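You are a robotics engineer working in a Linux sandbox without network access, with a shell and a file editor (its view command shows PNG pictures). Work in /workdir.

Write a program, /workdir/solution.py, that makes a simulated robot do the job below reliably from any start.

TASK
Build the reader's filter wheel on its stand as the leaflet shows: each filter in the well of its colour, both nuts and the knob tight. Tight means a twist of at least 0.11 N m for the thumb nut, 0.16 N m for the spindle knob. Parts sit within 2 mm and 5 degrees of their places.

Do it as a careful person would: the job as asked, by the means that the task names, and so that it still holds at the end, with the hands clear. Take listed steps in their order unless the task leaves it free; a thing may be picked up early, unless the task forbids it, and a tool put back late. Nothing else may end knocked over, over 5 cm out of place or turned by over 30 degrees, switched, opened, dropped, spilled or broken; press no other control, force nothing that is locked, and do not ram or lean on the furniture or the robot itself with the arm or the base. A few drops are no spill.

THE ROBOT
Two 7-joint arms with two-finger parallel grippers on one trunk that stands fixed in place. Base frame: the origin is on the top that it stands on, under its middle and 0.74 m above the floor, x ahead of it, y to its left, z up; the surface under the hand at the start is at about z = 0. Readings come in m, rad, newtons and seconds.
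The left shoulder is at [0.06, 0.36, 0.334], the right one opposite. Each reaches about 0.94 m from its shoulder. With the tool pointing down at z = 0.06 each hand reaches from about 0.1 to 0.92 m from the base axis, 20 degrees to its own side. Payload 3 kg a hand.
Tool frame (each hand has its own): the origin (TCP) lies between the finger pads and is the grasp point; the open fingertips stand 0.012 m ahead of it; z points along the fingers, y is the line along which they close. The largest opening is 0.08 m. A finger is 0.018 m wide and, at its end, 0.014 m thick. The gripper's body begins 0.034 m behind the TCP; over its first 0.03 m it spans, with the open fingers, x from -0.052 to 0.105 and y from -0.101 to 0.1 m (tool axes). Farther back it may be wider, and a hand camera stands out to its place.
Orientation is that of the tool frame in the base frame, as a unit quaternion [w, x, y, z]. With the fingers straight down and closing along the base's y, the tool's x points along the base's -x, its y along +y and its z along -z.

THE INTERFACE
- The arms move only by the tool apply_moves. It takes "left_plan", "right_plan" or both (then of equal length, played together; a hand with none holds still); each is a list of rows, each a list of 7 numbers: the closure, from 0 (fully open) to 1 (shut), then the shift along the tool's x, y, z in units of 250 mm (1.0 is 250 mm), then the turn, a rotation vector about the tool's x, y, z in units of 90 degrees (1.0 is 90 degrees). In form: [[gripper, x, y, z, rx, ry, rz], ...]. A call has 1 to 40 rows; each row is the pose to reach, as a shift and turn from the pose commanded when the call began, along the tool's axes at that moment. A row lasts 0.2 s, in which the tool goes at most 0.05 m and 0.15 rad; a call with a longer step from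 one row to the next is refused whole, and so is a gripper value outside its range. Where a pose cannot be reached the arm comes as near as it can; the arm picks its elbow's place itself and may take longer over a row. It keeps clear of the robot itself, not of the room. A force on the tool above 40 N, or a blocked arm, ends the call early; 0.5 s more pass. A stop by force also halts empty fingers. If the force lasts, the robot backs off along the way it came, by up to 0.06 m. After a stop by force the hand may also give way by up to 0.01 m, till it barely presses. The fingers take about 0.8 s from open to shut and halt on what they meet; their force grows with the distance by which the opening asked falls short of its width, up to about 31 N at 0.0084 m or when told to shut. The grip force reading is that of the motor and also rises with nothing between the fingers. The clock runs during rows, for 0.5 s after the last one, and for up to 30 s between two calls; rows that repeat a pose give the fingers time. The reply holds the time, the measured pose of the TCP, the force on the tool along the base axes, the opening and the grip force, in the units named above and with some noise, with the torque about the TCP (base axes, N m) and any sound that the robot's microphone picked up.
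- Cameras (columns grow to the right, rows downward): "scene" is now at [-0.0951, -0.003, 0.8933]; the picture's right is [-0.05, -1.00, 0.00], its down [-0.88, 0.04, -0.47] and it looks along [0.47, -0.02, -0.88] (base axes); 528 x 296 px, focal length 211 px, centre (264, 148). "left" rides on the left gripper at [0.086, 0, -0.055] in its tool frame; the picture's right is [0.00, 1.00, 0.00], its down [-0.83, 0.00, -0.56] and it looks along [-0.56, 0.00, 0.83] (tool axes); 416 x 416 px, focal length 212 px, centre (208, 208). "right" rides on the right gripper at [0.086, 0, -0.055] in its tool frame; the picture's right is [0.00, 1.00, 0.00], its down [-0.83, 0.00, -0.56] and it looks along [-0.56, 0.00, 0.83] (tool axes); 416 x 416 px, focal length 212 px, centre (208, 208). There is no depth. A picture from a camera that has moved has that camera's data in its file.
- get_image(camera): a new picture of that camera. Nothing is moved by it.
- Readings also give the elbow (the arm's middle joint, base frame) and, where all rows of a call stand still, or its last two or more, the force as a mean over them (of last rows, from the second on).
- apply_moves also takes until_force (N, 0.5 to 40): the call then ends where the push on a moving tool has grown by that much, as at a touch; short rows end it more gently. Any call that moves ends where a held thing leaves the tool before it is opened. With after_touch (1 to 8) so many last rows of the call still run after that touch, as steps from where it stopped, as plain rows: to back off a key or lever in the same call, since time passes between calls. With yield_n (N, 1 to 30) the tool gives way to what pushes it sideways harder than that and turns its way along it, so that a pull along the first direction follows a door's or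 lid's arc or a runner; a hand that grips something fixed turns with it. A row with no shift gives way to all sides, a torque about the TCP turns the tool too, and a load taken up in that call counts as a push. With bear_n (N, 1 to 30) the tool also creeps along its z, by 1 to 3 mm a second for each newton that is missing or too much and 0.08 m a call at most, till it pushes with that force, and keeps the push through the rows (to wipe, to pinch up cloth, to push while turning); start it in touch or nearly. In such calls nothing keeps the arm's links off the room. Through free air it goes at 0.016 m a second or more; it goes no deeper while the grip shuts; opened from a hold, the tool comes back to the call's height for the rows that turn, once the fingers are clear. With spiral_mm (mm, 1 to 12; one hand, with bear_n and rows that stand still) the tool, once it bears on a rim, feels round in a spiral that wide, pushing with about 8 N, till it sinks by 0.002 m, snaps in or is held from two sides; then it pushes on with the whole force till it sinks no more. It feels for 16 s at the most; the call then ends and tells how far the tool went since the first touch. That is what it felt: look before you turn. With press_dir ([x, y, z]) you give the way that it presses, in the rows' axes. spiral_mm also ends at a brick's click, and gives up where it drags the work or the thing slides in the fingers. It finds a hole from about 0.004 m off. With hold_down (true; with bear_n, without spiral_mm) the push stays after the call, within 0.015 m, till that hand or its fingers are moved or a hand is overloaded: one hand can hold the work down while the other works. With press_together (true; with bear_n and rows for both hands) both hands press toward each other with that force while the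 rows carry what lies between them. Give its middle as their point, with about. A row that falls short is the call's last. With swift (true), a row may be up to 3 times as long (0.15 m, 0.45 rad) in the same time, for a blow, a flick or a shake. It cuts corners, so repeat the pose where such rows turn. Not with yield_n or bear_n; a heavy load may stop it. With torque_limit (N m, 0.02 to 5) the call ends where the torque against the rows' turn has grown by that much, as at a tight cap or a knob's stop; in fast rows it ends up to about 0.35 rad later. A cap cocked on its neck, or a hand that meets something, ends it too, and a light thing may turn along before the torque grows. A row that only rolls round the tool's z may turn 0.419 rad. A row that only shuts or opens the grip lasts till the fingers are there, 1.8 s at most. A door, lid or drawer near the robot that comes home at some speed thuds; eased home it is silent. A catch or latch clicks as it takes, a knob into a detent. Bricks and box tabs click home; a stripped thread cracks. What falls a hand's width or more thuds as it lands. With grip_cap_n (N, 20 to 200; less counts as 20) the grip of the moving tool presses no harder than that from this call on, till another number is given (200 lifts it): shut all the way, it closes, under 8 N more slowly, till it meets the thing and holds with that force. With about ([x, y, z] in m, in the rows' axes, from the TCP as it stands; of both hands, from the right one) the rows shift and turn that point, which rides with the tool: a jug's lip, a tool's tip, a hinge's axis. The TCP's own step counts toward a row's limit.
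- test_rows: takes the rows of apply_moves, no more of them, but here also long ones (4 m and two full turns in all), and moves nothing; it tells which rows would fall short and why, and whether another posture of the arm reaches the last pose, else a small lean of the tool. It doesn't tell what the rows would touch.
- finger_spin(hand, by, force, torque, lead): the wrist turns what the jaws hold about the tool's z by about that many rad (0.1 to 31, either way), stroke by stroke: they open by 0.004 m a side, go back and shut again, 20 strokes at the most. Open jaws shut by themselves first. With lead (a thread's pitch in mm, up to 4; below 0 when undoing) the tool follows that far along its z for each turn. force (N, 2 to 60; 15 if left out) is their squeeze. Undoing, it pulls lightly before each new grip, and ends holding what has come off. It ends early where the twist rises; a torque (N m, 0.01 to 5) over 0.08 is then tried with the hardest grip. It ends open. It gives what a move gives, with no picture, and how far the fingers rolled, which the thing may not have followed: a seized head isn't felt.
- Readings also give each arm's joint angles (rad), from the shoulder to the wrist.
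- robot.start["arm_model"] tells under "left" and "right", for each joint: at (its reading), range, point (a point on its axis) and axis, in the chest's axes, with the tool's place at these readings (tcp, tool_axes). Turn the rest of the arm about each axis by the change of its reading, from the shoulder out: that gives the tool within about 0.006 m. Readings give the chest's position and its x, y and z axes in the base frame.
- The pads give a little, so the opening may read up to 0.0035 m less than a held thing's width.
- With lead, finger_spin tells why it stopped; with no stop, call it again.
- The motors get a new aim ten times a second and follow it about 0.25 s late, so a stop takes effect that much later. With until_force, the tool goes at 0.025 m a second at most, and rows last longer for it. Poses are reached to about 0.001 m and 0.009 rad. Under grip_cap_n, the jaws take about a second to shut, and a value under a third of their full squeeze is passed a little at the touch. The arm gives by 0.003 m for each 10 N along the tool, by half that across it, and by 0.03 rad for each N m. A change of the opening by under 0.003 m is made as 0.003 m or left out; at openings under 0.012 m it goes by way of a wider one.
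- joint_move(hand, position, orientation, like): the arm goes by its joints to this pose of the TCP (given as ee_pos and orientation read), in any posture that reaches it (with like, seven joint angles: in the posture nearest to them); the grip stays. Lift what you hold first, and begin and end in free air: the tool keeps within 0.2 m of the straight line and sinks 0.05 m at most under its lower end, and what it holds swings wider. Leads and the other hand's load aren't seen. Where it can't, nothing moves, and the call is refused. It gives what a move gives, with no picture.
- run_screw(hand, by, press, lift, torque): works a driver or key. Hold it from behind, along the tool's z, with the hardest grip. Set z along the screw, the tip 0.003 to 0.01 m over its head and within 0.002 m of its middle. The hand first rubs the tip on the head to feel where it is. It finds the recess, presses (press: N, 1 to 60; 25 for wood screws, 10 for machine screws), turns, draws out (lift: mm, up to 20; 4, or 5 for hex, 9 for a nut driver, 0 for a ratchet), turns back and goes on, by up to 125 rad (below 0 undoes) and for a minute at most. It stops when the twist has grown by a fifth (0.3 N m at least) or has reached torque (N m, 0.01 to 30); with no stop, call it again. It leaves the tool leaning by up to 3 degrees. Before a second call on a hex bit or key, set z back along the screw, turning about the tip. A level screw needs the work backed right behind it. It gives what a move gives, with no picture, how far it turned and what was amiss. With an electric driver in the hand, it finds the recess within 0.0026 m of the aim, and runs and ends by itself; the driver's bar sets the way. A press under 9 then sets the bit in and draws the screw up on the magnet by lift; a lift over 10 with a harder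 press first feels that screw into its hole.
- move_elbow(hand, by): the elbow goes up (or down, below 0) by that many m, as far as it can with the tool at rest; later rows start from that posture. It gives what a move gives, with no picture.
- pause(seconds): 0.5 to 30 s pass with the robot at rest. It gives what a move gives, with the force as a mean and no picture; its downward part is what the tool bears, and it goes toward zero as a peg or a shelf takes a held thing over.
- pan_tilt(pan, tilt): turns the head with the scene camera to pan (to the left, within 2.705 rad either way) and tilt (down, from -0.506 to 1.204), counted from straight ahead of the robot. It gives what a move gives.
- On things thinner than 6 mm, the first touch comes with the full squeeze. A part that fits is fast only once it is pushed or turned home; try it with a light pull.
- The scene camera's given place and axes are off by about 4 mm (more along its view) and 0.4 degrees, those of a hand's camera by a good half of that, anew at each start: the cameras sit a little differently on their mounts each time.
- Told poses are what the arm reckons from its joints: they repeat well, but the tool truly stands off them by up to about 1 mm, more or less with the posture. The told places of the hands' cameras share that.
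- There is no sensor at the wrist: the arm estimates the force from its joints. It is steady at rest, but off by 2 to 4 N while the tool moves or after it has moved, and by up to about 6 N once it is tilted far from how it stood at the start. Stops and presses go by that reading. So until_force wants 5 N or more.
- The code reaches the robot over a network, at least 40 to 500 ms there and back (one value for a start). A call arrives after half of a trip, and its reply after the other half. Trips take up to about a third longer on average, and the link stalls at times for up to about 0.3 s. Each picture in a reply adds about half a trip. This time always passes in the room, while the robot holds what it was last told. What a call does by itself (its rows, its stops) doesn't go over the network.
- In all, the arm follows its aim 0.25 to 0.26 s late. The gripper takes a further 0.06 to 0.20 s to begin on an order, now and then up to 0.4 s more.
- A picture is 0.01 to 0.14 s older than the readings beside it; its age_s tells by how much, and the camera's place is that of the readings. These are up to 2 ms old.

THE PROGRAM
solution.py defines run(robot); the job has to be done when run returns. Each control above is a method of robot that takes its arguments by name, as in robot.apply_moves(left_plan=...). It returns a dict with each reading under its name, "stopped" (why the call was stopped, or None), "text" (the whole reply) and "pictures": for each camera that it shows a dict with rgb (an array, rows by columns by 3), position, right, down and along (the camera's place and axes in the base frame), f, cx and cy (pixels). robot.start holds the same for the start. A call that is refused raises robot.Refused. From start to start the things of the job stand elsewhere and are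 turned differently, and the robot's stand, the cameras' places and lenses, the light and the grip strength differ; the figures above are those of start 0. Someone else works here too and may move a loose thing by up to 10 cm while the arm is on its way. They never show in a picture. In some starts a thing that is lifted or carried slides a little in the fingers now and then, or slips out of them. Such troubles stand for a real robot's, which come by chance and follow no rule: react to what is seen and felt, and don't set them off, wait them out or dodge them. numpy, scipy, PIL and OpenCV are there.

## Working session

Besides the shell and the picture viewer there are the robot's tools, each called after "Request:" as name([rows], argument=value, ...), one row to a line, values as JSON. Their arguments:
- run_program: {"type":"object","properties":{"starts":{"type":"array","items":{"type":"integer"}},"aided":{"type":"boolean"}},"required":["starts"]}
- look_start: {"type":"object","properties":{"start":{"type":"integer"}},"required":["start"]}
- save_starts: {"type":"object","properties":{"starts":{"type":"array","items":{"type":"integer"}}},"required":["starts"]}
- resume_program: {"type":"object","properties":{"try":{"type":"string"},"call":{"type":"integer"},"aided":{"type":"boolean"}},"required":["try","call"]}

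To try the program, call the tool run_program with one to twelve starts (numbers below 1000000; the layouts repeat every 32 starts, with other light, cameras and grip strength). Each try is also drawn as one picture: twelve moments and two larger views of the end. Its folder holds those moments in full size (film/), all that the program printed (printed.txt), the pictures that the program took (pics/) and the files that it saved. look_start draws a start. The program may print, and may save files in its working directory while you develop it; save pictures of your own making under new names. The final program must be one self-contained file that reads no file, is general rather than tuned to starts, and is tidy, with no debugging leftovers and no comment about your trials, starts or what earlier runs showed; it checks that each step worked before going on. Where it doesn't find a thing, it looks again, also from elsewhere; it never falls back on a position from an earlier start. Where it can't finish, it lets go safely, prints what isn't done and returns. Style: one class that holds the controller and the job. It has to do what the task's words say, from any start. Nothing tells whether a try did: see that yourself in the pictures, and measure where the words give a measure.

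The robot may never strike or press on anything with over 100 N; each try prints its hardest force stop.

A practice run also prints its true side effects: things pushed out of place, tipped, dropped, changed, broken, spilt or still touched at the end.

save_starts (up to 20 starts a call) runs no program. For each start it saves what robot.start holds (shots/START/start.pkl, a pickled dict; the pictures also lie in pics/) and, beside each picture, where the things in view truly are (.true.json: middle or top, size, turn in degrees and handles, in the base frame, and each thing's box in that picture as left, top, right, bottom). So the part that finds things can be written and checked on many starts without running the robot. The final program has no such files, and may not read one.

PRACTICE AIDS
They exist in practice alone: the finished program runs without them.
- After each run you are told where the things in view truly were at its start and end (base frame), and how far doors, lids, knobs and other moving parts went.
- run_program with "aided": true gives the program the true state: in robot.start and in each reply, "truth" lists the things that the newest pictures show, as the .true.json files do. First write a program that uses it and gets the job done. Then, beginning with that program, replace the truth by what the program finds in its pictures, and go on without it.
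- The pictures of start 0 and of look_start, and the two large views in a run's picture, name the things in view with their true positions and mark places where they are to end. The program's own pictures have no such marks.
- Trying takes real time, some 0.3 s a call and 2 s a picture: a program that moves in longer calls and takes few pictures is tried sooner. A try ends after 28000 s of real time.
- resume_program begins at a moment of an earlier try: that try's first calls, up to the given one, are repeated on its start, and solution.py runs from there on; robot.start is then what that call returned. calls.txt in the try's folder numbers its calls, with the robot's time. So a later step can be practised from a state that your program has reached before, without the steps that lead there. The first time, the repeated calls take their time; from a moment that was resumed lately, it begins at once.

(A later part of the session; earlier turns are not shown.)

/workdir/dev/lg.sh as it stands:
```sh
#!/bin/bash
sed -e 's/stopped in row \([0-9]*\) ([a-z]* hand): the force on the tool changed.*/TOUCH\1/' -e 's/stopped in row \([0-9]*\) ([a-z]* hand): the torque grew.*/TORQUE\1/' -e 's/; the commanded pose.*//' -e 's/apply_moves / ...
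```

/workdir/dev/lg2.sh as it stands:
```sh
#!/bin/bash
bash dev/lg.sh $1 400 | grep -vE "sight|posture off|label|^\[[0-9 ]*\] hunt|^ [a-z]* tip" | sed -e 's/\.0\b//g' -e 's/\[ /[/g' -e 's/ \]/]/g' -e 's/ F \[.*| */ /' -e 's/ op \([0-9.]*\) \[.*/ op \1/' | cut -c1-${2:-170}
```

```bash
cd /workdir && grep -E "sight knob" runs/022_start9/printed.txt | cut -c1-130 | sed -n '4,24p'; grep -E "^\[21[5-8] " runs/022_start10/printed.txt | cut -c1-150; echo; sed -n '330,345p' runs/022_start11/calls.txt; grep -E "^\[3(3[3-9]|4[0-2]) " runs/022_start11/printed.txt | cut -c1-250; echo; bash dev/lg2.sh 022_start8 | grep -v REFUSED | sed -n '3,400p' | grep -v "{uf}" | cut -c1-130 | awk 'NR<50 || NR%8==0'
```

```text
[196 352]     sight knob 0 white 0.06/-144 [ 492.61 -150.45] yaw 0.0 score 0.42 tcp [ 492.3 -149.8  130. ]
[198 354]     sight knob 0 white 0.05/-176 [ 492.64 -150.78] yaw 0.0 score 0.34 tcp [ 493.2 -150.7   41.6]
[225 393]     sight knob 0 white 0.04/-143 [ 492.92 -150.57] yaw -0.0 score 0.32 tcp [ 493.2 -150.6  130.2]
[251 432]     sight knob 0 white 0.03/-168 [ 492.88 -150.8 ] yaw 0.0 score 0.44 tcp [ 493.1 -150.2  130.9]
[253 435]     sight knob 0 white 0.04/-165 [ 492.9  -150.77] yaw 0.0 score 0.40 tcp [ 492.7 -151.2   40.2]
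[255 437]     sight knob 0 white 0.04/-170 [ 493.07 -150.92] yaw 0.0 score 0.31 tcp [ 493.2 -150.3   18.2]
[284 483]     sight knob 0 white 0.04/-160 [ 492.61 -150.45] yaw 0.0 score 0.57 tcp [ 492.7 -150.1  129.6]
[286 485]     sight knob 0 white 0.05/-150 [ 492.48 -150.66] yaw 0.0 score 0.45 tcp [ 491.8 -150.5   41.8]
[288 487]     sight knob 0 white 0.05/-157 [ 492.58 -150.73] yaw 0.0 score 0.32 tcp [ 492.5 -150.7   17.4]
[315 527]     sight knob 0 white 0.04/176 [ 492.78 -150.74] yaw 0.0 score 0.46 tcp [ 492.9 -150.4  129.6]
[317 529]     sight knob 0 white 0.03/-168 [ 492.54 -151.05] yaw -0.0 score 0.42 tcp [ 492.7 -150.6   42.1]
[319 531]     sight knob 0 white 0.03/37 [ 493.18 -151.05] yaw -0.0 score 0.26 tcp [ 492.4 -151.1   16.9]
[351 598]     sight knob 0 white 0.05/169 [ 492.74 -150.24] yaw 0.0 score 0.38 tcp [ 493.  -149.8  130.1]
[353 600]     sight knob 0 white 0.04/-153 [ 492.89 -151.15] yaw 0.0 score 0.30 tcp [ 492.3 -150.6   40.6]
[380 640]     sight knob 0 white 0.06/-141 [ 492.82 -150.68] yaw 0.0 score 0.35 tcp [ 492.1 -150.4  129.9]
[382 643]     sight knob 0 white 0.03/174 [ 492.76 -150.77] yaw 0.0 score 0.32 tcp [ 493.4 -150.3   41.7]
[412 689]     sight knob 0 white 0.06/174 [ 492.77 -150.65] yaw 0.0 score 0.49 tcp [ 492.3 -150.6  130.2]
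[414 692]     sight knob 0 white 0.04/109 [ 492.41 -150.94] yaw 0.0 score 0.41 tcp [ 493.4 -151.    41.8]
[416 694]     sight knob 0 white 0.02/-176 [ 492.99 -151.13] yaw 0.0 score 0.35 tcp [ 492.5 -150.    16.8]
[445 742]     sight knob 0 white 0.03/-149 [ 492.95 -150.67] yaw -0.0 score 0.43 tcp [ 492.9 -150.3  130.1]
[447 744]     sight knob 0 white 0.04/-173 [ 492.37 -150.77] yaw -0.0 score 0.34 tcp [ 492.9 -150.5   41.7]
[215 386]   reach right [ 147.93 -270.37   17.5 ] yaw 0.79 lean 0.95 tip 0 False w 25 op 39 [ 0.73  0.22  0.05  2.44 -0.01  1.43  0.01]
[216 386]     sight filter 0 white 0.03/81 [ 146.62 -273.06] yaw 0.0 score 0.76 tcp [ 259.3 -159.3  130.5]
[218 390]     sight pulley 0 white 0.05/-159 [ 146.73 -278.  ] yaw 0.0 score 0.02 tcp [ 171.9 -247.4   41.2]
[218 390] GIVEN UP it is not where it was

330 625.5 s get_image
331 627.9 s apply_moves
332 628.2 s get_image
333 630.2 s apply_moves
334 630.7 s get_image
335 632.8 s apply_moves
336 634.5 s apply_moves
337 636.9 s joint_move
338 639.0 s joint_move
339 640.6 s apply_moves
340 642.5 s pause
341 644.2 s apply_moves
342 649.2 s apply_moves
343 652.7 s apply_moves
344 657.9 s apply_moves
345 662.0 s apply_moves
[333 630]      apply_moves {'until_force': 15} [ 568.7 -197.5   14.9] F [-1.4, -0.1, 1.9] T 0.28 w 0.0573  |  
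[334 630]     sight pulley 0 white 0.06/45 [ 568.57 -198.02] yaw -0.0 score 0.51 tcp [ 568.7 -197.5   14.9]
[342 649]      apply_moves {} [ 622.7 -300.3  247. ] F [-1.0, -0.1, -3.3] T -0.3 w 0.0699  | stopped in row 4 (right hand): the arm was blocked (hand on something outside); the commanded pose is now the measured one 

[39 62] == drop thumb nut 1
[41 95] reach left [472.95 -28.18 16.5] yaw -0.26 lean 0.00 tip 0 True w 20 op 34
[54 114] inspect nut tip0 yellow [493.6 -41.7 -0.] yaw 0 score 0.90 TRUE [('nut', [492, -41, 7], -103, 180)]
[76 144] -> nut tip2 yellow [492.3 -41.5 2.6] yaw -0 score 0.60 TRUE [('nut', [492, -41, 7], -103, 180)]
[79 150] reach left [487.98 -38.98 19.13] yaw -0.52 lean -0.55 tip 2 True w 20 op 34
thumb nut 1: again; trying again.
[84 164] joint_move {'hand': 'left', 'position': [0.41218103130784894, 0.2736809091652314, 0.08935491066658968], 'orientation': [-
Making way: it slipped out of the fingers.
[92 202] inspect nut tip1 yellow [215.9 546.2 0.] yaw -76 score 0.54 TRUE [('nut', [215, 539, 10], 131, 90)]
[92 202] -> nut tip1 yellow [215.9 546.2 0.] yaw -76 score 0.54 TRUE [('nut', [215, 539, 10], 131, 90)]
thumb nut 1: no hand gets at it; trying again.
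[94 211] inspect nut tip1 yellow [214.8 544.8 0.] yaw -60 score 0.54 TRUE [('nut', [215, 539, 10], 131, 90)]
[94 211] -> nut tip1 yellow [214.8 544.8 0.] yaw -60 score 0.54 TRUE [('nut', [215, 539, 10], 131, 90)]
[97 227] reach left [241.99 553.87 17.5] yaw -1.04 lean 0.95 tip 1 False w 20 op 80
thumb nut 1: the fingers did not get it; trying again.
[105 242] inspect nut tip1 yellow [244.5 552.2 -0.] yaw 32 score 0.62 TRUE [('nut', [243, 553, 10], 121, 90)]
[105 242] -> nut tip1 yellow [244.5 552.2 -0.] yaw 32 score 0.62 TRUE [('nut', [243, 553, 10], 121, 90)]
[107 254] reach left [246.09 549.63 17.5] yaw -1.01 lean 0.95 tip 1 False w 14 op 28
thumb nut 1: again; trying again.
[117 275] inspect nut tip1 yellow [329.9 420. 0.] yaw -0 score 9.00 TRUE [('nut', [330, 422, 10], 89, 90)]
[139 311] -> None
[167 439] inspect nut tip0 yellow [107.6 -201.4 -0.] yaw -0 score 0.66 TRUE [('nut', [106, -201, 7], -8, 0)]
[187 478] -> nut tip0 yellow [107.6 -201.3 0.4] yaw -0 score 0.75 TRUE [('nut', [106, -201, 7], -8, 0)]
[189 483] reach left [109.73 -199.14 17.85] yaw -2.36 lean -0.20 tip 0 False w 20 op 34
thumb nut 1: again; trying again.
[202 501] inspect nut tip0 yellow [180. -179.4 0.] yaw -60 score 9.00 TRUE [('nut', [179, -179, 7], -67, 0)]
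[224 532] -> nut tip0 yellow [179.6 -179.3 -0.] yaw -60 score 0.74 TRUE [('nut', [179, -179, 7], -67, 0)]
[226 535] reach left [179.6 -179.34 16.5] yaw -2.62 lean -0.00 tip 0 True w 20 op 34
[240 553] DONE nut tip0 yellow [180. -180. 0.] yaw -150 score 9.00 TRUE [('nut', [180, -180, 7], -158, 0)]
[240 553] == drop spindle knob
[243 557] reach left [138.92 8.56 17.] yaw -2.62 lean 0.00 tip 0 True w 32 op 46
[259 592] inspect knob tip0 white [89.2 75.3 -0.] yaw -0 score 0.82 TRUE [('knob', [89, 76, 10], 96, 180)]
[281 623] -> knob tip2 yellow [88. 76.2 1.1] yaw 0 score 0.64 TRUE [('knob', [89, 76, 10], 96, 180)]
[284 630] reach right [88.01 76.19 17.56] yaw -2.62 lean -0.55 tip 2 True w 32 op 46
[288 637] {} [148.6 110.3 130.4] stopped in row 5 (right hand): the held thing left the tool
spindle knob: it slipped out of the fingers; trying again.
[291 641] inspect knob tip0 white [172.9 83.1 -0.] yaw -0 score 0.87 TRUE [('knob', [174, 83, 10], -37, 0)]
[311 670] -> knob tip0 white [172.4 83.1 0.6] yaw -0 score 0.59 TRUE [('knob', [174, 83, 10], -37, 0)]
[313 676] reach right [172.44 83.12 17.56] yaw 2.62 lean -0.00 tip 0 True w 32 op 46
spindle knob: it is not where it was; trying again.
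[321 686] inspect knob tip0 white [172.4 83.5 -0.] yaw -0 score 0.85 TRUE [('knob', [174, 83, 10], -37, 0)]
[341 715] -> knob tip0 white [172.3 83. 0.5] yaw 0 score 0.58 TRUE [('knob', [174, 83, 10], -37, 0)]
[343 721] reach right [172.34 83.03 17.47] yaw 2.62 lean 0.00 tip 0 True w 32 op 46
spindle knob: it is not where it was; trying again.
[351 730] inspect knob tip0 white [172.7 83.1 -0.] yaw -0 score 0.83 TRUE [('knob', [174, 83, 10], -37, 0)]
[371 758] -> knob tip0 white [172.4 83.2 0.6] yaw -0 score 0.60 TRUE [('knob', [174, 83, 10], -37, 0)]
[373 764] reach right [172.44 83.18 17.6] yaw 2.36 lean -0.00 tip 0 True w 32 op 46
[387 780] DONE knob tip0 white [180.6 120.1 0.] yaw 0 score 9.00 TRUE [('knob', [182, 120, 10], -37, 0)]
[387 780] == drop white filter
[457 885] -> None
[522 968] -> None
[607 1094] -> None
[694 1223] -> None
[700 1241] -> filter tip1 white [65.8 278.8 -0.] yaw 161 score 0.55 TRUE []
[714 1306] inspect filter tip1 white [65.5 278.5 -0.] yaw 161 score 0.56 TRUE []
white filter: no hand gets at it; trying again.
[822 1533] -> None
[909 1660] -> None
[1000 1802] -> None
[1086 1936] -> None
[1171 2066] -> None
[1220 2146] inspect filter tip1 white [328.3 46.9 36.] yaw -1 score 0.60 TRUE []
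[1308 2284] inspect filter tip1 white [314. 17.8 36.] yaw -134 score 0.58 TRUE []
[1374 2385] -> None
[1467 2527] -> None
[1556 2669] -> None
[1640 2806] -> None
[1725 2929] -> None
[1818 3082] -> None
[1871 3190] inspect filter tip1 white [332.7 79.1 36.] yaw 108 score 0.56 TRUE []
[1967 3343] inspect filter tip0 white [334.7 419.8 -0.] yaw 0 score 0.56 TRUE [('nut', [330, 422, 10], 89, 90)]
[1995 3405] inspect filter tip1 white [64.9 278.2 -0.] yaw 161 score 0.56 TRUE []
[2035 3512] inspect filter tip1 white [319. 45.5 36.] yaw -22 score 0.64 TRUE []
[2124 3659] inspect filter tip1 white [248.3 89.1 8.] yaw -179 score 0.68 TRUE []
[2210 3794] inspect filter tip1 white [318.1 80.3 36.] yaw 76 score 0.67 TRUE []
[2307 3963] inspect filter tip1 white [260.6 -126.1 7.] yaw -179 score 0.57 TRUE []
[2393 4100] inspect filter tip1 white [334.2 -91.7 7.] yaw 90 score 0.64 TRUE []
[2483 4242] inspect filter tip1 white [-7. -517.5 -0.] yaw 128 score 0.58 TRUE []
[2521 4308] reach right [483.01 -268.95 15.22] yaw -1.05 lean 0.00 tip 0 True w 43 op 57
Traceback (most recent call last):
 File "solution.py", line 1378, in build
```

View /workdir/runs/022_start11/film.png

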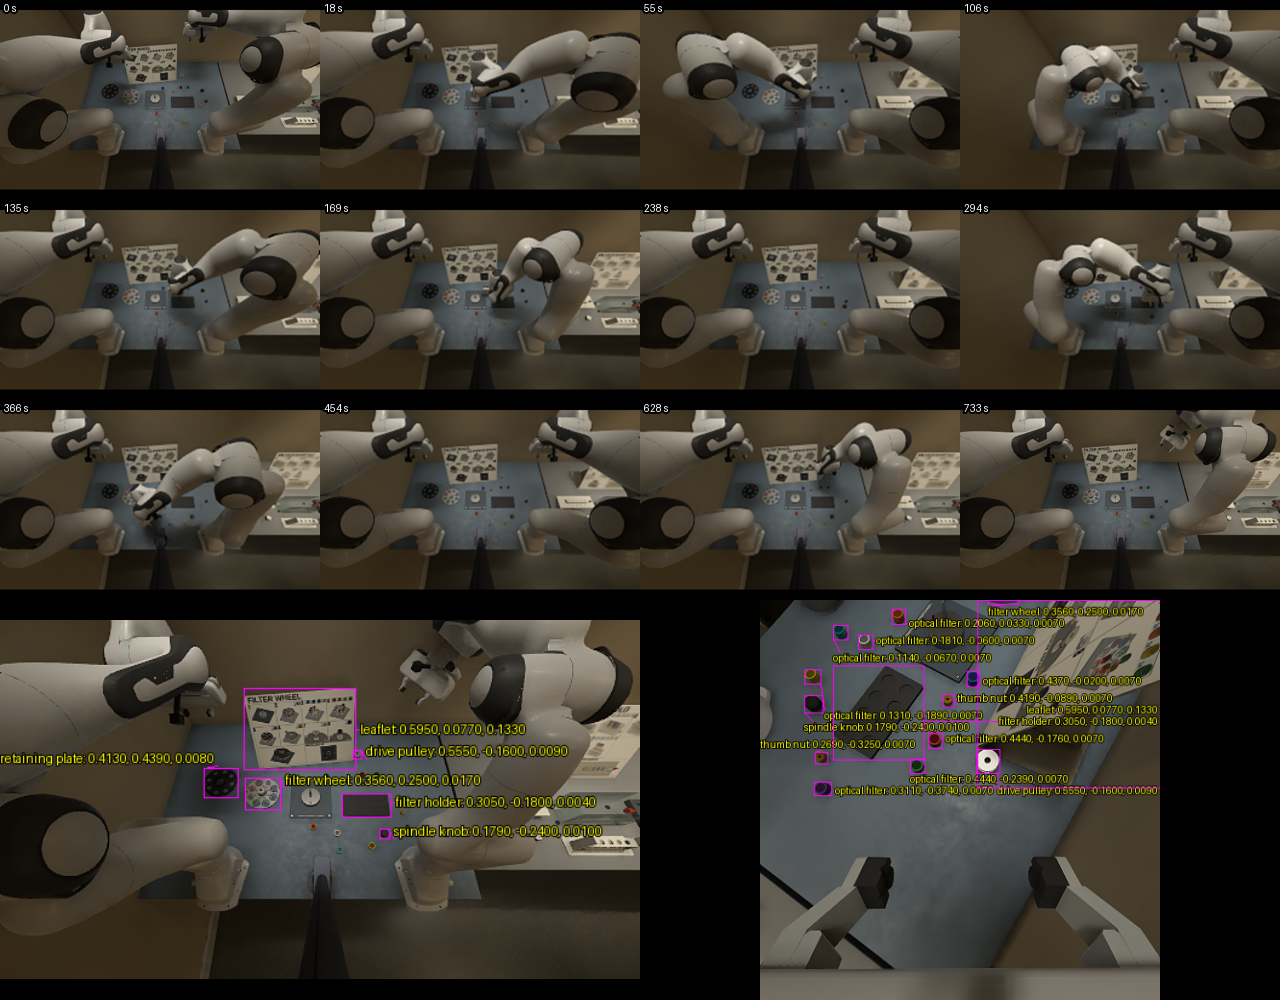

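```bash
cd /workdir && wc -l src/* && cat src/a_head.py src/b_arm.py
```

```text
  339 src/a_head.py
  228 src/b_arm.py
  144 src/c_vision.py
  253 src/d_find.py
  319 src/e_job.py
 1283 total
"""Build the plate reader's filter wheel on its stand, in the order of the leaflet.

Lengths are in mm and angles in rad; poses are 4 x 4 matrices in the base frame.
Things are found by matching the edges of their known shapes in the pictures.
"""
from collections import namedtuple
from types import SimpleNamespace

import cv2
import numpy as np
from scipy.ndimage import gaussian_filter1d
from scipy.sparse.csgraph import dijkstra
from scipy.spatial.transform import Rotation

inv, norm = np.linalg.inv, np.linalg.norm


class Setback(Exception):
    """The step at hand has to be begun again."""


class Failure(Exception):
    """The job cannot go on."""


# -------------------------------------------------------------------- geometry

def turn(axis, angle):
    """Rotation matrices about the x (0), y (1) or z (2) axis."""
    angle = np.asarray(angle, float)
    i, j = (axis + 1) % 3, (axis + 2) % 3
    out = np.zeros(angle.shape + (3, 3))
    out[..., axis, axis] = 1
    out[..., i, i] = out[..., j, j] = np.cos(angle)
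    out[..., j, i], out[..., i, j] = np.sin(angle), -np.sin(angle)
    return out


def frame(x=0.0, y=0.0, z=0.0, yaw=0.0, axes=None):
    pose = np.eye(4)
    pose[:3, :3] = turn(2, yaw) if axes is None else axes
    pose[:3, 3] = x, y, z
    return pose


def pointing_down(x, y, z, yaw=0.0, lean=0.0):
    """A tool pose with the fingers down, leaning about the line along which they close."""
    return frame(x, y, z, axes=turn(2, yaw) @ turn(1, np.pi + lean))


def slanting(side, offset, z, lean):
    """A leaning tool pose that comes from a side (an angle), and stands off the origin to that side."""
    return pointing_down(*polar(offset, side), z, side + np.pi * (lean < 0), lean)


def drawn_back(tool, height):
    """The tool's pose after it has gone back along its fingers to this height."""
    return tool @ frame(z=(height - tool[2, 3]) / tool[2, 2])


def carry(pose, points):
    return np.asarray(points) @ pose[:3, :3].T + pose[:3, 3]


def yaw_of(pose):
    return np.arctan2(-pose[0, 1], pose[1, 1])


def wrap(angle, period=2 * np.pi):
    return (angle + period / 2) % period - period / 2


def polar(radius, angle):
    return radius * np.cos(angle), radius * np.sin(angle)


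def circle(radius, z, count):
    return np.stack([*polar(radius, np.arange(count) * 2 * np.pi / count), np.full(count, z)], 1)


def gap(a, b):
    """Distance between two poses as seen from above."""
    return norm(a[:2, 3] - b[:2, 3])


def difference(a, b):
    """The shift and the rotation vector that lead from pose a to pose b, in a's axes."""
    change = inv(a) @ b
    return np.r_[change[:3, 3], Rotation.from_matrix(change[:3, :3]).as_rotvec()]


def square(half_x, half_y, z):
    corners = [(half_x, half_y, z), (-half_x, half_y, z), (-half_x, -half_y, z), (half_x, -half_y, z)]
    return [(*corners[k - 1], *corners[k]) for k in range(4)]


def block(pose, half_x, half_y, bottom, top, r=0):
    """An obstacle: a box in the pose's axes, grown sideways by r."""
    return inv(pose @ frame(z=(bottom + top) / 2)), np.array([half_x, half_y, (top - bottom) / 2]), r


def posts(solids):
    return [block(frame(x, y), 0, 0, bottom, top, r) for x, y, r, bottom, top in solids]


def clearance(balls, blocks):
    """The least distance from the blocks for each set of balls (x, y, z, r)."""
    least = np.full(balls.shape[:-2], np.inf)
    for inverse, half, r in blocks:
        out = np.maximum(abs(carry(inverse, balls[..., :3])) - half, 0)
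        side = np.maximum(np.hypot(out[..., 0], out[..., 1]) - r, 0)
        least = np.minimum(least, (np.hypot(side, out[..., 2]) - balls[..., 3]).min(-1))
    return least


def placed_balls(poses, balls):
    centres = balls[:, :3] @ poses[:, :3, :3].transpose(0, 2, 1) + poses[:, None, :3, 3]
    return np.dstack([centres, np.tile(balls[:, 3], (len(poses), 1))])


# -------------------------------------------------------------------- the robot

SIDES = {"left": 1, "right": -1}
OTHER = {"left": "right", "right": "left"}
SHOULDERS = {hand: np.array([60, 360 * side, 334.2]) for hand, side in SIDES.items()}
SIGNS = {"left": np.array([-1, 1, -1, 1, -1, 1, -1]), "right": np.ones(7)}
# The ranges of the joints; the forearm is kept from turning over.
LOWEST = np.array([-2.862, -1.728, -2.862, 0.105, -1.9, -0.576, -3.648])
HIGHEST = np.array([2.862, 1.728, 2.862, 3.037, 1.9, 3.124, 2.077])
UPPER_ARM, FOREARM, WRIST = np.array([(82.5, 0, 316), (-82.5, 0, 384), (-88, 0, 207)])
PARKED = {hand: pointing_down(440, 370 * side, 370) for hand, side in SIDES.items()}
# The foot, bracket and pole of the head's mast, and the bases of the arms.
TRUNK = [block(frame(-5), 0, 0, 0, 62, 51), block(frame(-15), 82, 25, 83, 107, 3), block(frame(-50), 40, 0, 0, 1000, 22)]
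for side in SIDES.values():
    TRUNK += posts([(60, 360 * side, r, 0, top) for r, top in ((73, 40), (65, 90), (59, 400))])
    TRUNK += [block(frame(-15, 360 * side), 70, y, 0, top, 8) for y, top in ((89, 15), (69, 90), (45, 140))]
# The robot keeps these balls (x, y, z, r in the tool's frame) out of these posts round the bases of its arms.
GUARD_BALLS = np.array([(0, -81, -51, 31), (0, 81, -51, 31), (91, 0, -72, 27), (-13, 0, -57, 50), (0, 0, -17, 39)])
GUARDS = posts([(60, 360 * side, r, 0, top) for side in SIDES.values() for r, top in ((97, 143), (70, 400))])

# What the hand's camera sees of each finger: outlines of (distance outward from the pad, z).
FINGER_SEEN = (((-1, 13), (15, 13), (-1, -9), (17, -9)), ((3, -8), (17, -4), (17, -30), (40, -30)))
MOUNT_LEEWAY = (2.5, 2.5, 3.5, 0.005, 0.005, 0.005)

# A way to reach a tool pose. Its cost grows as the arm gets twisted and comes near to its limits or to things.
Way = namedtuple("Way", "cost hand tool joints")
EASY, AWKWARD = 4, 7
YAWS = np.arange(24) * np.pi / 12
# The hand's leans over the bench; from the first to the last it turns by nearly a right angle.
LEANS = (-0.55, -0.4, -0.2, 0.2, 0.35, 0.5, 0.65, 0.8, 0.95)


def hand_balls(opening):
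    """Balls (x, y, z, r) in the tool's frame that cover the fingers, the palm, the camera and the flange."""
    fingers = [(x, side * (opening / 2 + y), z, 4) for x in (-5, 5) for side in (1, -1)
               for y, z in ((4, 8), (10, 8), (10, -4), (16, -13), (22, -22), (22, -31))]
    palm = [(x, y, -40, 6) for x in (-15, 15) for y in np.linspace(-97, 97, 23)]
    palm += [(0, y, z, r) for y in np.linspace(-80, 80, 9) for z, r in ((-55, 21), (-85, 27))]
    camera = [(x, side * 7, z, r) for side in (1, -1)
              for x, z, r in ((90, -66, 16), (55, -82, 6), (-40, -56, 13), (-40, -72, 13))]
    flange = [(0, 0, -140, 47), (0, 0, -200, 50), (20, -72, -132, 26), (-20, -72, -132, 26)]
    return np.array(fingers + palm + camera + flange)


def forward(hand, joints):
    """For each row of joint angles the tool's pose, and balls that cover the arm's links (the shoulder's two first)."""
    q = (np.atleast_2d(joints) * SIGNS[hand]).T
    upper = turn(2, q[0]) @ turn(1, q[1]) @ turn(2, q[2])
    fore = upper @ turn(1, q[3])
    twisted = fore @ turn(2, q[4])
    last = twisted @ turn(1, q[5])
    elbow = SHOULDERS[hand] + upper @ UPPER_ARM
    wrist = elbow + fore @ FOREARM
    tools = np.tile(np.eye(4), (q.shape[1], 1, 1))
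    tools[:, :3, :3], tools[:, :3, 3] = last @ turn(2, q[6]), wrist + last @ WRIST
    balls = [(SHOULDERS[hand] + turn(2, q[0]) @ (0, y, 0), 62) for y in (70, -70)]
    balls += [(elbow + upper @ (-82.5, 0, -80), 60), (wrist, 55)]
    balls += [(elbow + upper @ (0, y, 0), 60) for y in (50, -50)]
    balls += [(wrist - fore @ (0, 0, z), 58) for z in (110, 200, 290)]
    balls += [(wrist + twisted @ (0, y, z), 48) for y in (72, -72) for z in (0, -80)]
    return tools, np.stack([np.c_[centre, np.full(len(centre), r)] for centre, r in balls], 1)


def inverse(hand, tool):
    """Joint angles for the tool's pose, a row for each way that the wrist may stand; NaN where there are none."""
    swings, branches = np.tile(np.arange(-31, 32) * 0.1, 2), np.repeat([1, -1], 63)
    outward = tool[:3, 3] - SHOULDERS[hand]
    q7 = np.arctan2(outward[1], outward[0]) - yaw_of(tool) + swings
    last = tool[:3, :3] @ turn(2, -q7)
    reach = np.einsum("nji,nj->ni", last, outward - last @ WRIST)
    a, b = norm(UPPER_ARM), norm(FOREARM)
    with np.errstate(invalid="ignore"):
        q4 = (np.arccos(((reach ** 2).sum(1) - a * a - b * b) / (2 * a * b))
              + np.arcsin(UPPER_ARM[0] / a) - np.arcsin(FOREARM[0] / b))
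        span = turn(1, -q4) @ UPPER_ARM + FOREARM
        q6 = np.arctan2(-reach[:, 0], reach[:, 2]) + branches * np.arccos(span[:, 2] / norm(reach[:, ::2], axis=1))
        bent = np.einsum("nij,nj->ni", turn(1, q6), reach)
        q5 = np.arctan2(0, span[:, 0]) - np.arctan2(bent[:, 1], bent[:, 0])
        upper = last @ turn(1, -q6) @ turn(2, -q5) @ turn(1, -q4)
        sign = np.where(upper[:, 2, 0] < 0, 1, -1)
        joints = np.stack([np.arctan2(sign * upper[:, 1, 2], sign * upper[:, 0, 2]), sign * np.arccos(upper[:, 2, 2]),
                           np.arctan2(sign * upper[:, 2, 1], -sign * upper[:, 2, 0]), q4, q5, q6, q7], 1)
        middle = (LOWEST + HIGHEST) / 2
        return middle + wrap(joints * SIGNS[hand] - middle)


def twist(joints):
    """How far a posture is from the plain one, with the elbow up and the whole arm in one plane."""
    q2, q3, q5 = joints[..., 1], joints[..., 2], joints[..., 4]
    return 3 * abs(np.sin(q2) * np.sin(q3)) + 0.3 * abs(q3) + abs(q5)


def slack(joints):
    """How far the nearest joint is from the end of its range."""
    return np.nan_to_num(np.minimum(joints - LOWEST, HIGHEST - joints).min(-1))


# -------------------------------------------------------------------- the work

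# A shape has upright cylinders (x, y, r, bottom, top), level circles (x, y, r, z) and lines (from, to).
# Screens are cylinders that only hide it. Its lie is its pose in the level frame of its place.
Shape = namedtuple("Shape", "solids rings lines screens lie", defaults=([], [], [], [], np.eye(4)))

# The wheel's x axis runs through its index hole, and the stand's through its red pin.
HUES = {"red": 1, "orange": 22, "yellow": 53, "green": 131, "teal": 182, "blue": 225, "violet": 263}
WELLS = {colour: frame(yaw=np.radians(22.5 + 45 * k)) @ frame(52) for k, colour in enumerate([*HUES, "white"])}
STUDS = ((0, 63), (0, -63))
SPINDLE = [(0, 0, 5, 28, 74.5), (0, 0, 3, 74.5, 87)]
STUD_HOLES = Shape(rings=[(*at, 2.9, 2) for at in STUDS])
SHAPES = {
    "stand": Shape([(0, 0, 38, 8, 28), (31, 0, 2.4, 28, 39.5)] + SPINDLE,
                   [(x, y, 4, 9.5) for x in (-76, 76) for y in (-76, 76)], square(85, 85, 7.5)),
    "tray": Shape(lines=square(50, 95, 6)),
    "leaflet": Shape(lines=[(0, -210, 2, 0, 210, 2), (0, -210, 2, 88, -210, 178), (0, 210, 2, 88, 210, 178)]),
    "wheel": Shape([(0, 0, 72, 0, 8), (0, 0, 18, 8, 33)] + [(*at, 2.5, 8, 31) for at in STUDS],
                   [(*at[:2, 3], 16.7, 8) for at in WELLS.values()] + [(0, 0, 5.15, 34), (31, 0, 2.85, 8)]),
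    "plate": Shape([(0, 0, 72, 0, 3), (0, 0, 23.7, 3, 15.2)],
                   [(*at[:2, 3], 9.2, 2) for at in WELLS.values()] + STUD_HOLES.rings + [(0, 0, 18.6, 15.2)]),
    "filter": Shape([(0, 0, 12.4, 1, 14)], [(0, 0, 9.6, 14.2)]),
    "nut": Shape([(0, 0, 10, 3.8, 14.3)], [(0, 0, 2.9, 14.3)]),
    "pulley": Shape([(0, 0, 21.2, 0, 14)], [(0, 0, 5.6, 14)]),
    "knob": Shape([(0, 0, 15.6, 5.2, 16.5)], [(0, 0, 13, 19)]),
}
# What shows besides once a small part has fallen over.
UNDERSIDES = {
    "filter": Shape(rings=[(0, 0, 9.6, 0.8)]),
    "nut": Shape([(0, 0, 6.6, 0, 3.8)], [(0, 0, 3.4, 0)]),
    "pulley": Shape(rings=[(0, 0, 5.6, 0)]),
    "knob": Shape([(0, 0, 9, 0, 5.2)], [(0, 0, 3.3, 0)]),
}
# How a part may lie, in quarter turns from upright. On its side, its top points along x.
UPRIGHT, SIDEWAYS, INVERTED = 0, 1, 2

# radius and top: its size. grip and width: the TCP's height over its underside, and its width there.
# entry: the height of its underside where it first meets the assembly. ways: in how many turns it fits.
# pitch and torque: its thread, and the least twist (N m) at which it counts as tight.
Part = namedtuple("Part", "radius top grip width entry ways pitch torque", defaults=(24, 0, 0))
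PARTS = {
    "wheel": Part(72, 34, 30, 36, 88, 1),
    "plate": Part(72, 15, 17.5, 48, 63, 2),
    "filter": Part(12.5, 14, 19.5, 25, 40),
    "nut": Part(10, 14, 16.5, 20, 61, pitch=0.8, torque=0.11),
    "pulley": Part(21.3, 14, 14.5, 43, 88),
    "knob": Part(16, 19, 17, 32, 88, pitch=1.0, torque=0.16),
}
DISCS, SMALL = ("wheel", "plate"), ("filter", "nut", "pulley", "knob")
THREAD_TURNS = 6

# The steps of the leaflet; a seat is the part's pose in the frame of the stand.
Step = namedtuple("Step", "name kind seat colour", defaults=(None,))
STEPS = [
    Step("wheel", "wheel", frame(z=28)),
    *[Step(f"{colour} filter", "filter", frame(z=31) @ WELLS[colour], colour)
      for colour in ("teal", "blue", "violet", "white", "red", "orange", "yellow", "green")],
    Step("retaining plate", "plate", frame(z=45)),
    *[Step(f"thumb nut {k + 1}", "nut", frame(*at, 48)) for k, at in enumerate(STUDS)],
    Step("drive pulley", "pulley", frame(z=62)),
    Step("spindle knob", "knob", frame(z=76.5)),
]

TRAVEL_HEIGHT = 130
ATTEMPTS = 16
# Tool poses (x, y, z, yaw) from which a hand's camera sees the stand, relative to it.
STAND_VIEWS = ((0, 0, 160, -0.8), (40, -50, 140, 0.2), (-30, 0, 200, 1.2), (40, 50, 140, 2.4), (0, 0, 160, 3.6))
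# Tool poses (x, y, yaw) from which the bench is seen at first, and those used where a part is missing.
FIRST_VIEWS = {"right": [(260, -30, np.pi), (420, -400, np.pi), (400, -380, 0), (380, -20, 0)],
               "left": [(420, 360, -np.pi), (420, 360, 0)]}
MORE_VIEWS = [(x, y, yaw) for x in (220, 420) for y in (-450, -200, 0, 200, 450) for yaw in (-1.6, 1.6)]


def moved(items, pose):
    """Cylinders or circles, set down at a level pose."""
    return [(*carry(pose, (x, y, 0))[:2], r, *np.add(heights, pose[2, 3])) for x, y, r, *heights in items]


def shape_of(kind, tip):
    """A part's shape as it lies."""
    shape, part = SHAPES[kind], PARTS[kind]
    if tip == UPRIGHT:
        return shape
    middle = frame(z=part.radius if tip == SIDEWAYS else part.top / 2, axes=turn(1, tip * np.pi / 2))
    return Shape(shape.solids + UNDERSIDES[kind].solids, shape.rings + UNDERSIDES[kind].rings,
                 lie=middle @ frame(z=-part.top / 2))


def bulk(thing):
    """The obstacles that stand for a loose part."""
    if thing.tip == SIDEWAYS:
        r = PARTS[thing.kind].radius
        return [block(thing.pose, PARTS[thing.kind].top / 2, r, 0, 2 * r)]
    return posts(moved(SHAPES[thing.kind].solids, thing.pose))


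def fallen_forms(kind):
    """The ways for a part to lie that its edges tell apart."""
    return [(kind, tip) for tip in (UPRIGHT, SIDEWAYS, INVERTED) if tip != INVERTED or PARTS[kind].pitch]


def opening_at(place, width):
    """How wide the jaws open round a part: on the assembly there is little room."""
    return width + (14 if place[2, 3] < 20 else 4.5)


def tipping_grip(part, tip, side, lean):
    """A slanting grip whose fingertips keep off both the part's lowest face and the one ahead of them."""
    if tip == SIDEWAYS:
        return slanting(side, 15 - part.top / 2, max(part.radius, 16.5), lean)
    return slanting(side, max(15 - part.radius, 0), 16.5, lean)


def colour_of(tint):
    if abs(tint) < 0.11:
        return "white"
    return min(HUES, key=lambda name: abs(wrap(np.angle(tint) - np.radians(HUES[name]))))


def may_be(step, thing):
    """Whether a sighting has the kind and the colour of a step's part."""
    return thing.kind == step.kind and step.colour in (None, colour_of(thing.tint))


class Builder:
    """The controller and the job."""

    def __init__(self, robot):
        self.robot = robot
        self.state = dict(robot.start)
        self.opening = {hand: 80 for hand in SIDES}
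        self.hand = "right"     # the hand at work; the other one is parked
        self.held = None        # the part in it, with its pose in the tool's frame
        self.mounts = {camera: np.eye(4) for camera in ("scene", *SIDES)}
        self.balance = {}       # each hand camera's colour gains
        self.stands = {}        # the stand's pose as each hand sees it
        self.wheel_play = 0.0   # how far the wheel is turned against the stand
        self.room = [block(frame(700), 300, 700, 0, 280)]   # until the leaflet is found, all that it may fill
        self.floors = []        # low, flat things on which a part may lie
        self.loose = []         # the parts seen lying about
        self.fallen = set()     # the kinds and colours of the parts that may have fallen over
        self.done = []
        self.attempt = 0        # the more often a step has been begun, the more the choice of ways varies
        self.dice = np.random.default_rng(0)

    # ---------------------------------------------------------------- moves

    def call(self, control, **arguments):
        reply = getattr(self.robot, control)(**arguments)
        self.state.update(reply)
        return reply

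    def pose(self, hand):
        w, *xyz = self.state[f"{hand}_orientation"]
        return frame(*np.multiply(self.state[f"{hand}_ee_pos"], 1000), axes=Rotation.from_quat([*xyz, w]).as_matrix())

    def joints(self, hand):
        return np.array(self.state[f"{hand}_joint angles"])

    def width(self, hand):
        return 1000 * self.state[f"{hand}_grip_width"]

    def plan_of(self, changes, openings=None):
        """The rows for shifts and turns of the tool, as the robot takes them."""
        openings = np.full(len(changes), self.opening[self.hand]) if openings is None else np.array(openings)
        rows = np.c_[1 - openings / 80, changes[:, :3] / 250, changes[:, 3:] / (np.pi / 2)]
        return {f"{self.hand}_plan": rows.tolist()}

    def play(self, changes, openings=None, **options):
        """Run rows, and tell why they were stopped, if they were."""
        return self.call("apply_moves", **self.plan_of(changes, openings), **options)["stopped"]

    def move(self, goal):
        """Go in a straight line through free air, easing in at the end."""
        whole = difference(self.pose(self.hand), goal)
        count = int(max(norm(whole[:3]) / 30, norm(whole[3:]) / 0.09)) + 1
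        stopped = self.play(np.outer(np.sin(np.arange(1, count + 1) / count * np.pi / 2), whole))
        self.check_hold()
        if stopped:
            raise Setback(stopped)

    def feel(self, goal, stride=2.5):
        """Go slowly in a straight line, as far as the goal or the first touch."""
        whole = difference(self.pose(self.hand), goal)
        count = min(int(max(norm(whole[:3]) / stride, norm(whole[3:]) / 0.05)) + 1, 40)
        self.play(np.outer(np.arange(1, count + 1) / count, whole), until_force=15)
        self.check_hold()

    def rise(self, height=TRAVEL_HEIGHT):
        tool = self.pose(self.hand)
        if tool[2, 3] < height - 10:
            self.move(drawn_back(tool, height))

    def grip(self, opening):
        self.opening[self.hand] = opening
        self.play(np.zeros((2, 6)))

    def check_hold(self):
        if self.held and self.width(self.hand) < self.held.width - 5:
            self.fallen.add((self.held.kind, self.held.step.colour))
            self.held = None
            self.opening[self.hand] = 40
            raise Setback("it slipped out of the fingers")

    # ---------------------------------------------------------------- planning

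    def fitted(self, pose):
        """The shape of all that sits on the stand so far, set down at a pose."""
        return Shape(*[[item for step in self.done for item in moved(SHAPES[step.kind][k], pose @ step.seat)]
                       for k in (0, 1)])

    def fixtures(self):
        """The obstacles that stay where they are."""
        blocks = TRUNK + self.room + self.floors
        for stand in list(self.stands.values())[:1]:
            blocks += posts(moved(SHAPES["stand"].solids, stand) + self.fitted(stand).solids)
        return blocks

    def obstacles(self):
        return self.fixtures() + [post for thing in self.loose for post in bulk(thing)]

    @staticmethod
    def arm_blocks(hand, joints):
        tools, balls = forward(hand, joints)
        return posts([(x, y, r, z - r, z + r) for x, y, z, r in balls[0]]) + [block(tools[0], 0, 0, -250, 12, 108)]

    @staticmethod
    def nearest_posture(hand, tool, like=None):
        """The joint angles for a pose that are nearest to the given ones, or that leave the arm untwisted."""
        joints = inverse(hand, tool)
        cost = twist(joints) if like is None else norm(joints - like, axis=1)
        cost = np.where(slack(joints) > 0.12, cost, np.inf)
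        return joints[cost.argmin()] if np.isfinite(cost.min()) else None

    def rank(self, hand, tools, opening, height=TRAVEL_HEIGHT, dearest=99):
        """The ways for a hand to reach one of some tool poses from above, each with its posture at the height."""
        if not tools:
            return []
        lines = np.array([[drawn_back(tool, z) for z in np.linspace(tool[2, 3], height, 5)] for tool in tools])
        balls = placed_balls(lines.reshape(-1, 4, 4), hand_balls(opening)).reshape(len(tools), -1, 4)
        parked = self.arm_blocks(OTHER[hand], self.nearest_posture(OTHER[hand], PARKED[OTHER[hand]]))
        guard = clearance(placed_balls(lines.reshape(-1, 4, 4), GUARD_BALLS).reshape(len(tools), -1, 4), GUARDS)
        room = np.minimum(clearance(balls, self.obstacles() + parked), guard + 4)
        room *= (balls[..., 2] - balls[..., 3]).min(1) > 1
        ways = []
        for line, free in zip(lines[room > 0.7], room[room > 0.7]):
            joints = np.stack([inverse(hand, line[0]), inverse(hand, line[-1])], 1)
            margin = slack(joints).min(1)
            fine = margin > 0.12
            if not fine.any():
                continue
            joints = joints[fine]
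            links = forward(hand, joints.reshape(-1, 7))[1][:, 2:].reshape(len(joints), -1, 4)
            elbow_room = np.minimum(clearance(links, TRUNK + self.room + parked), links[..., 2].min(1) - 80)
            lean = np.hypot(*line[0][:2, 2])
            cost = (twist(joints).max(1) + 20 * np.maximum(0.2 - margin[fine], 0)
                    + 0.06 * np.maximum(50 - elbow_room, 0) + 100 * (elbow_room < 8)
                    + 0.15 * abs(joints[:, 1] - self.joints(hand)).max(1) + 0.5 * (hand != self.hand)
                    + 0.1 * max(20 - free, 0) + 15 / min(free, 20) + 3 * (lean > 0.05) + 5 * lean)
            ways += [Way(cost[k], hand, line[0], joints[k, 1]) for k in cost.argsort()[:9:4] if cost[k] < dearest]
        return ways

    def go_over(self, choices, opening, height=TRAVEL_HEIGHT, dearest=99):
        """Bring a hand over the best of the tool poses listed for each. Returns that pose, or None if none can be had."""
        ways = [way for hand, tools in choices.items() for way in self.rank(hand, tools, opening, height, dearest)]
        ways.sort(key=lambda way: way.cost + self.dice.uniform(0, self.attempt / 2))
        for _, hand, tool, joints in ways[:3] + ways[3:63:6]:
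            if hand != self.hand:
                self.park()
                self.hand = hand
            if self.travel(joints):
                way_down = np.outer(np.linspace(0.2, 1, 5), difference(self.pose(hand), tool @ frame(z=4)))
                if tool[2, 3] == height or "fall short" not in self.call("test_rows", **self.plan_of(way_down))["text"]:
                    return tool
        return None

    def sweep(self, joints):
        """For some postures of the arm at work: the tool's places, and how far it and its load are from all else."""
        hand = self.hand
        tools, links = forward(hand, joints)
        balls = hand_balls(self.width(hand))
        if self.held:
            rim = np.vstack([circle(PARTS[self.held.kind].radius * k - 8, 8, 16) for k in (1, 0.6)])
            balls = np.vstack([balls, np.c_[carry(self.held.grasp, rim), np.full(len(rim), 8)]])
        balls = np.hstack([links[:, 2:], placed_balls(tools, balls)])
        free = clearance(balls, self.fixtures() + self.arm_blocks(OTHER[hand], self.joints(OTHER[hand])))
        return tools[:, :3, 3], np.minimum(free, (balls[..., 2] - balls[..., 3]).min(1) - 35)

    def is_clear(self, start, end):
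        """Whether the robot may take the direct way from one posture to the other, and touches nothing on it."""
        places, free = self.sweep(np.linspace(start, end, 8 + int(10 * abs(end - start).max())))
        stray = norm(places[:, None] - np.linspace(places[0], places[-1], 20), axis=2).min(1)
        return (free.min() > min(20, 0.8 * free[0] - 1, 0.8 * free[-1] - 1) and stray.max() < 180
                and places[:, 2].min() > min(places[0, 2], places[-1, 2]) - 35)

    def route(self, goal):
        """The postures through which the arm gets to the goal; empty if no way is found."""
        hand, start = self.hand, self.joints(self.hand)
        if self.is_clear(start, goal):
            return [goal]
        stops = []
        for joints in (start, goal):
            tool = forward(hand, joints)[0][0]
            for shift in ((0, 0, 110), (90, 0, 0), (90, 0, 110), (0, 90 * SIDES[hand], 60), (-60, 0, 200)):
                stops.append(self.nearest_posture(hand, frame(*shift) @ tool, joints))
        stops = np.vstack([*(joints for joints in stops if joints is not None),
                           np.linspace(start, goal, 150) + self.dice.normal(0, 0.3, (150, 7))])
        places, free = self.sweep(stops)
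        nodes = np.vstack([start, goal, stops[(slack(stops) > 0.12) & (free > 25) & (places[:, 2] < 450)][:45]])
        costs = abs(nodes[:, None] - nodes).max(2) + 1
        known = set()
        while True:
            onward = dijkstra(costs, indices=1, return_predecessors=True)[1]
            if onward[0] < 0 or len(known) > 200:
                return []
            path = [0]
            while path[-1] != 1:
                path.append(onward[path[-1]])
            for a, b in zip(path, path[1:]):
                if (a, b) not in known:
                    known.add((a, b))
                    if not self.is_clear(nodes[a], nodes[b]):
                        costs[a, b] = costs[b, a] = np.inf
                        break
            else:
                return list(nodes[path[1:]])

    def travel(self, goal):
        """Go by the joints to a posture. Tells whether there was a way."""
        route = self.route(goal)
        for joints in route:
            tool = forward(self.hand, joints)[0][0]
            *xyz, w = Rotation.from_matrix(tool[:3, :3]).as_quat().tolist()
            try:
                reply = self.call("joint_move", hand=self.hand, position=(tool[:3, 3] / 1000).tolist(),
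                                  orientation=[w, *xyz], like=joints.tolist())
            except self.robot.Refused:
                return False
            self.check_hold()
            if reply["stopped"]:
                raise Setback(reply["stopped"])
        return bool(route)

    def park(self):
        self.rise()
        goal = self.nearest_posture(self.hand, PARKED[self.hand])
        if abs(goal - self.joints(self.hand)).max() > 0.1 and not self.travel(goal):
            self.rise(300)
            if not self.travel(goal):
                raise Failure(f"the {self.hand} arm finds no way to its resting place")
```

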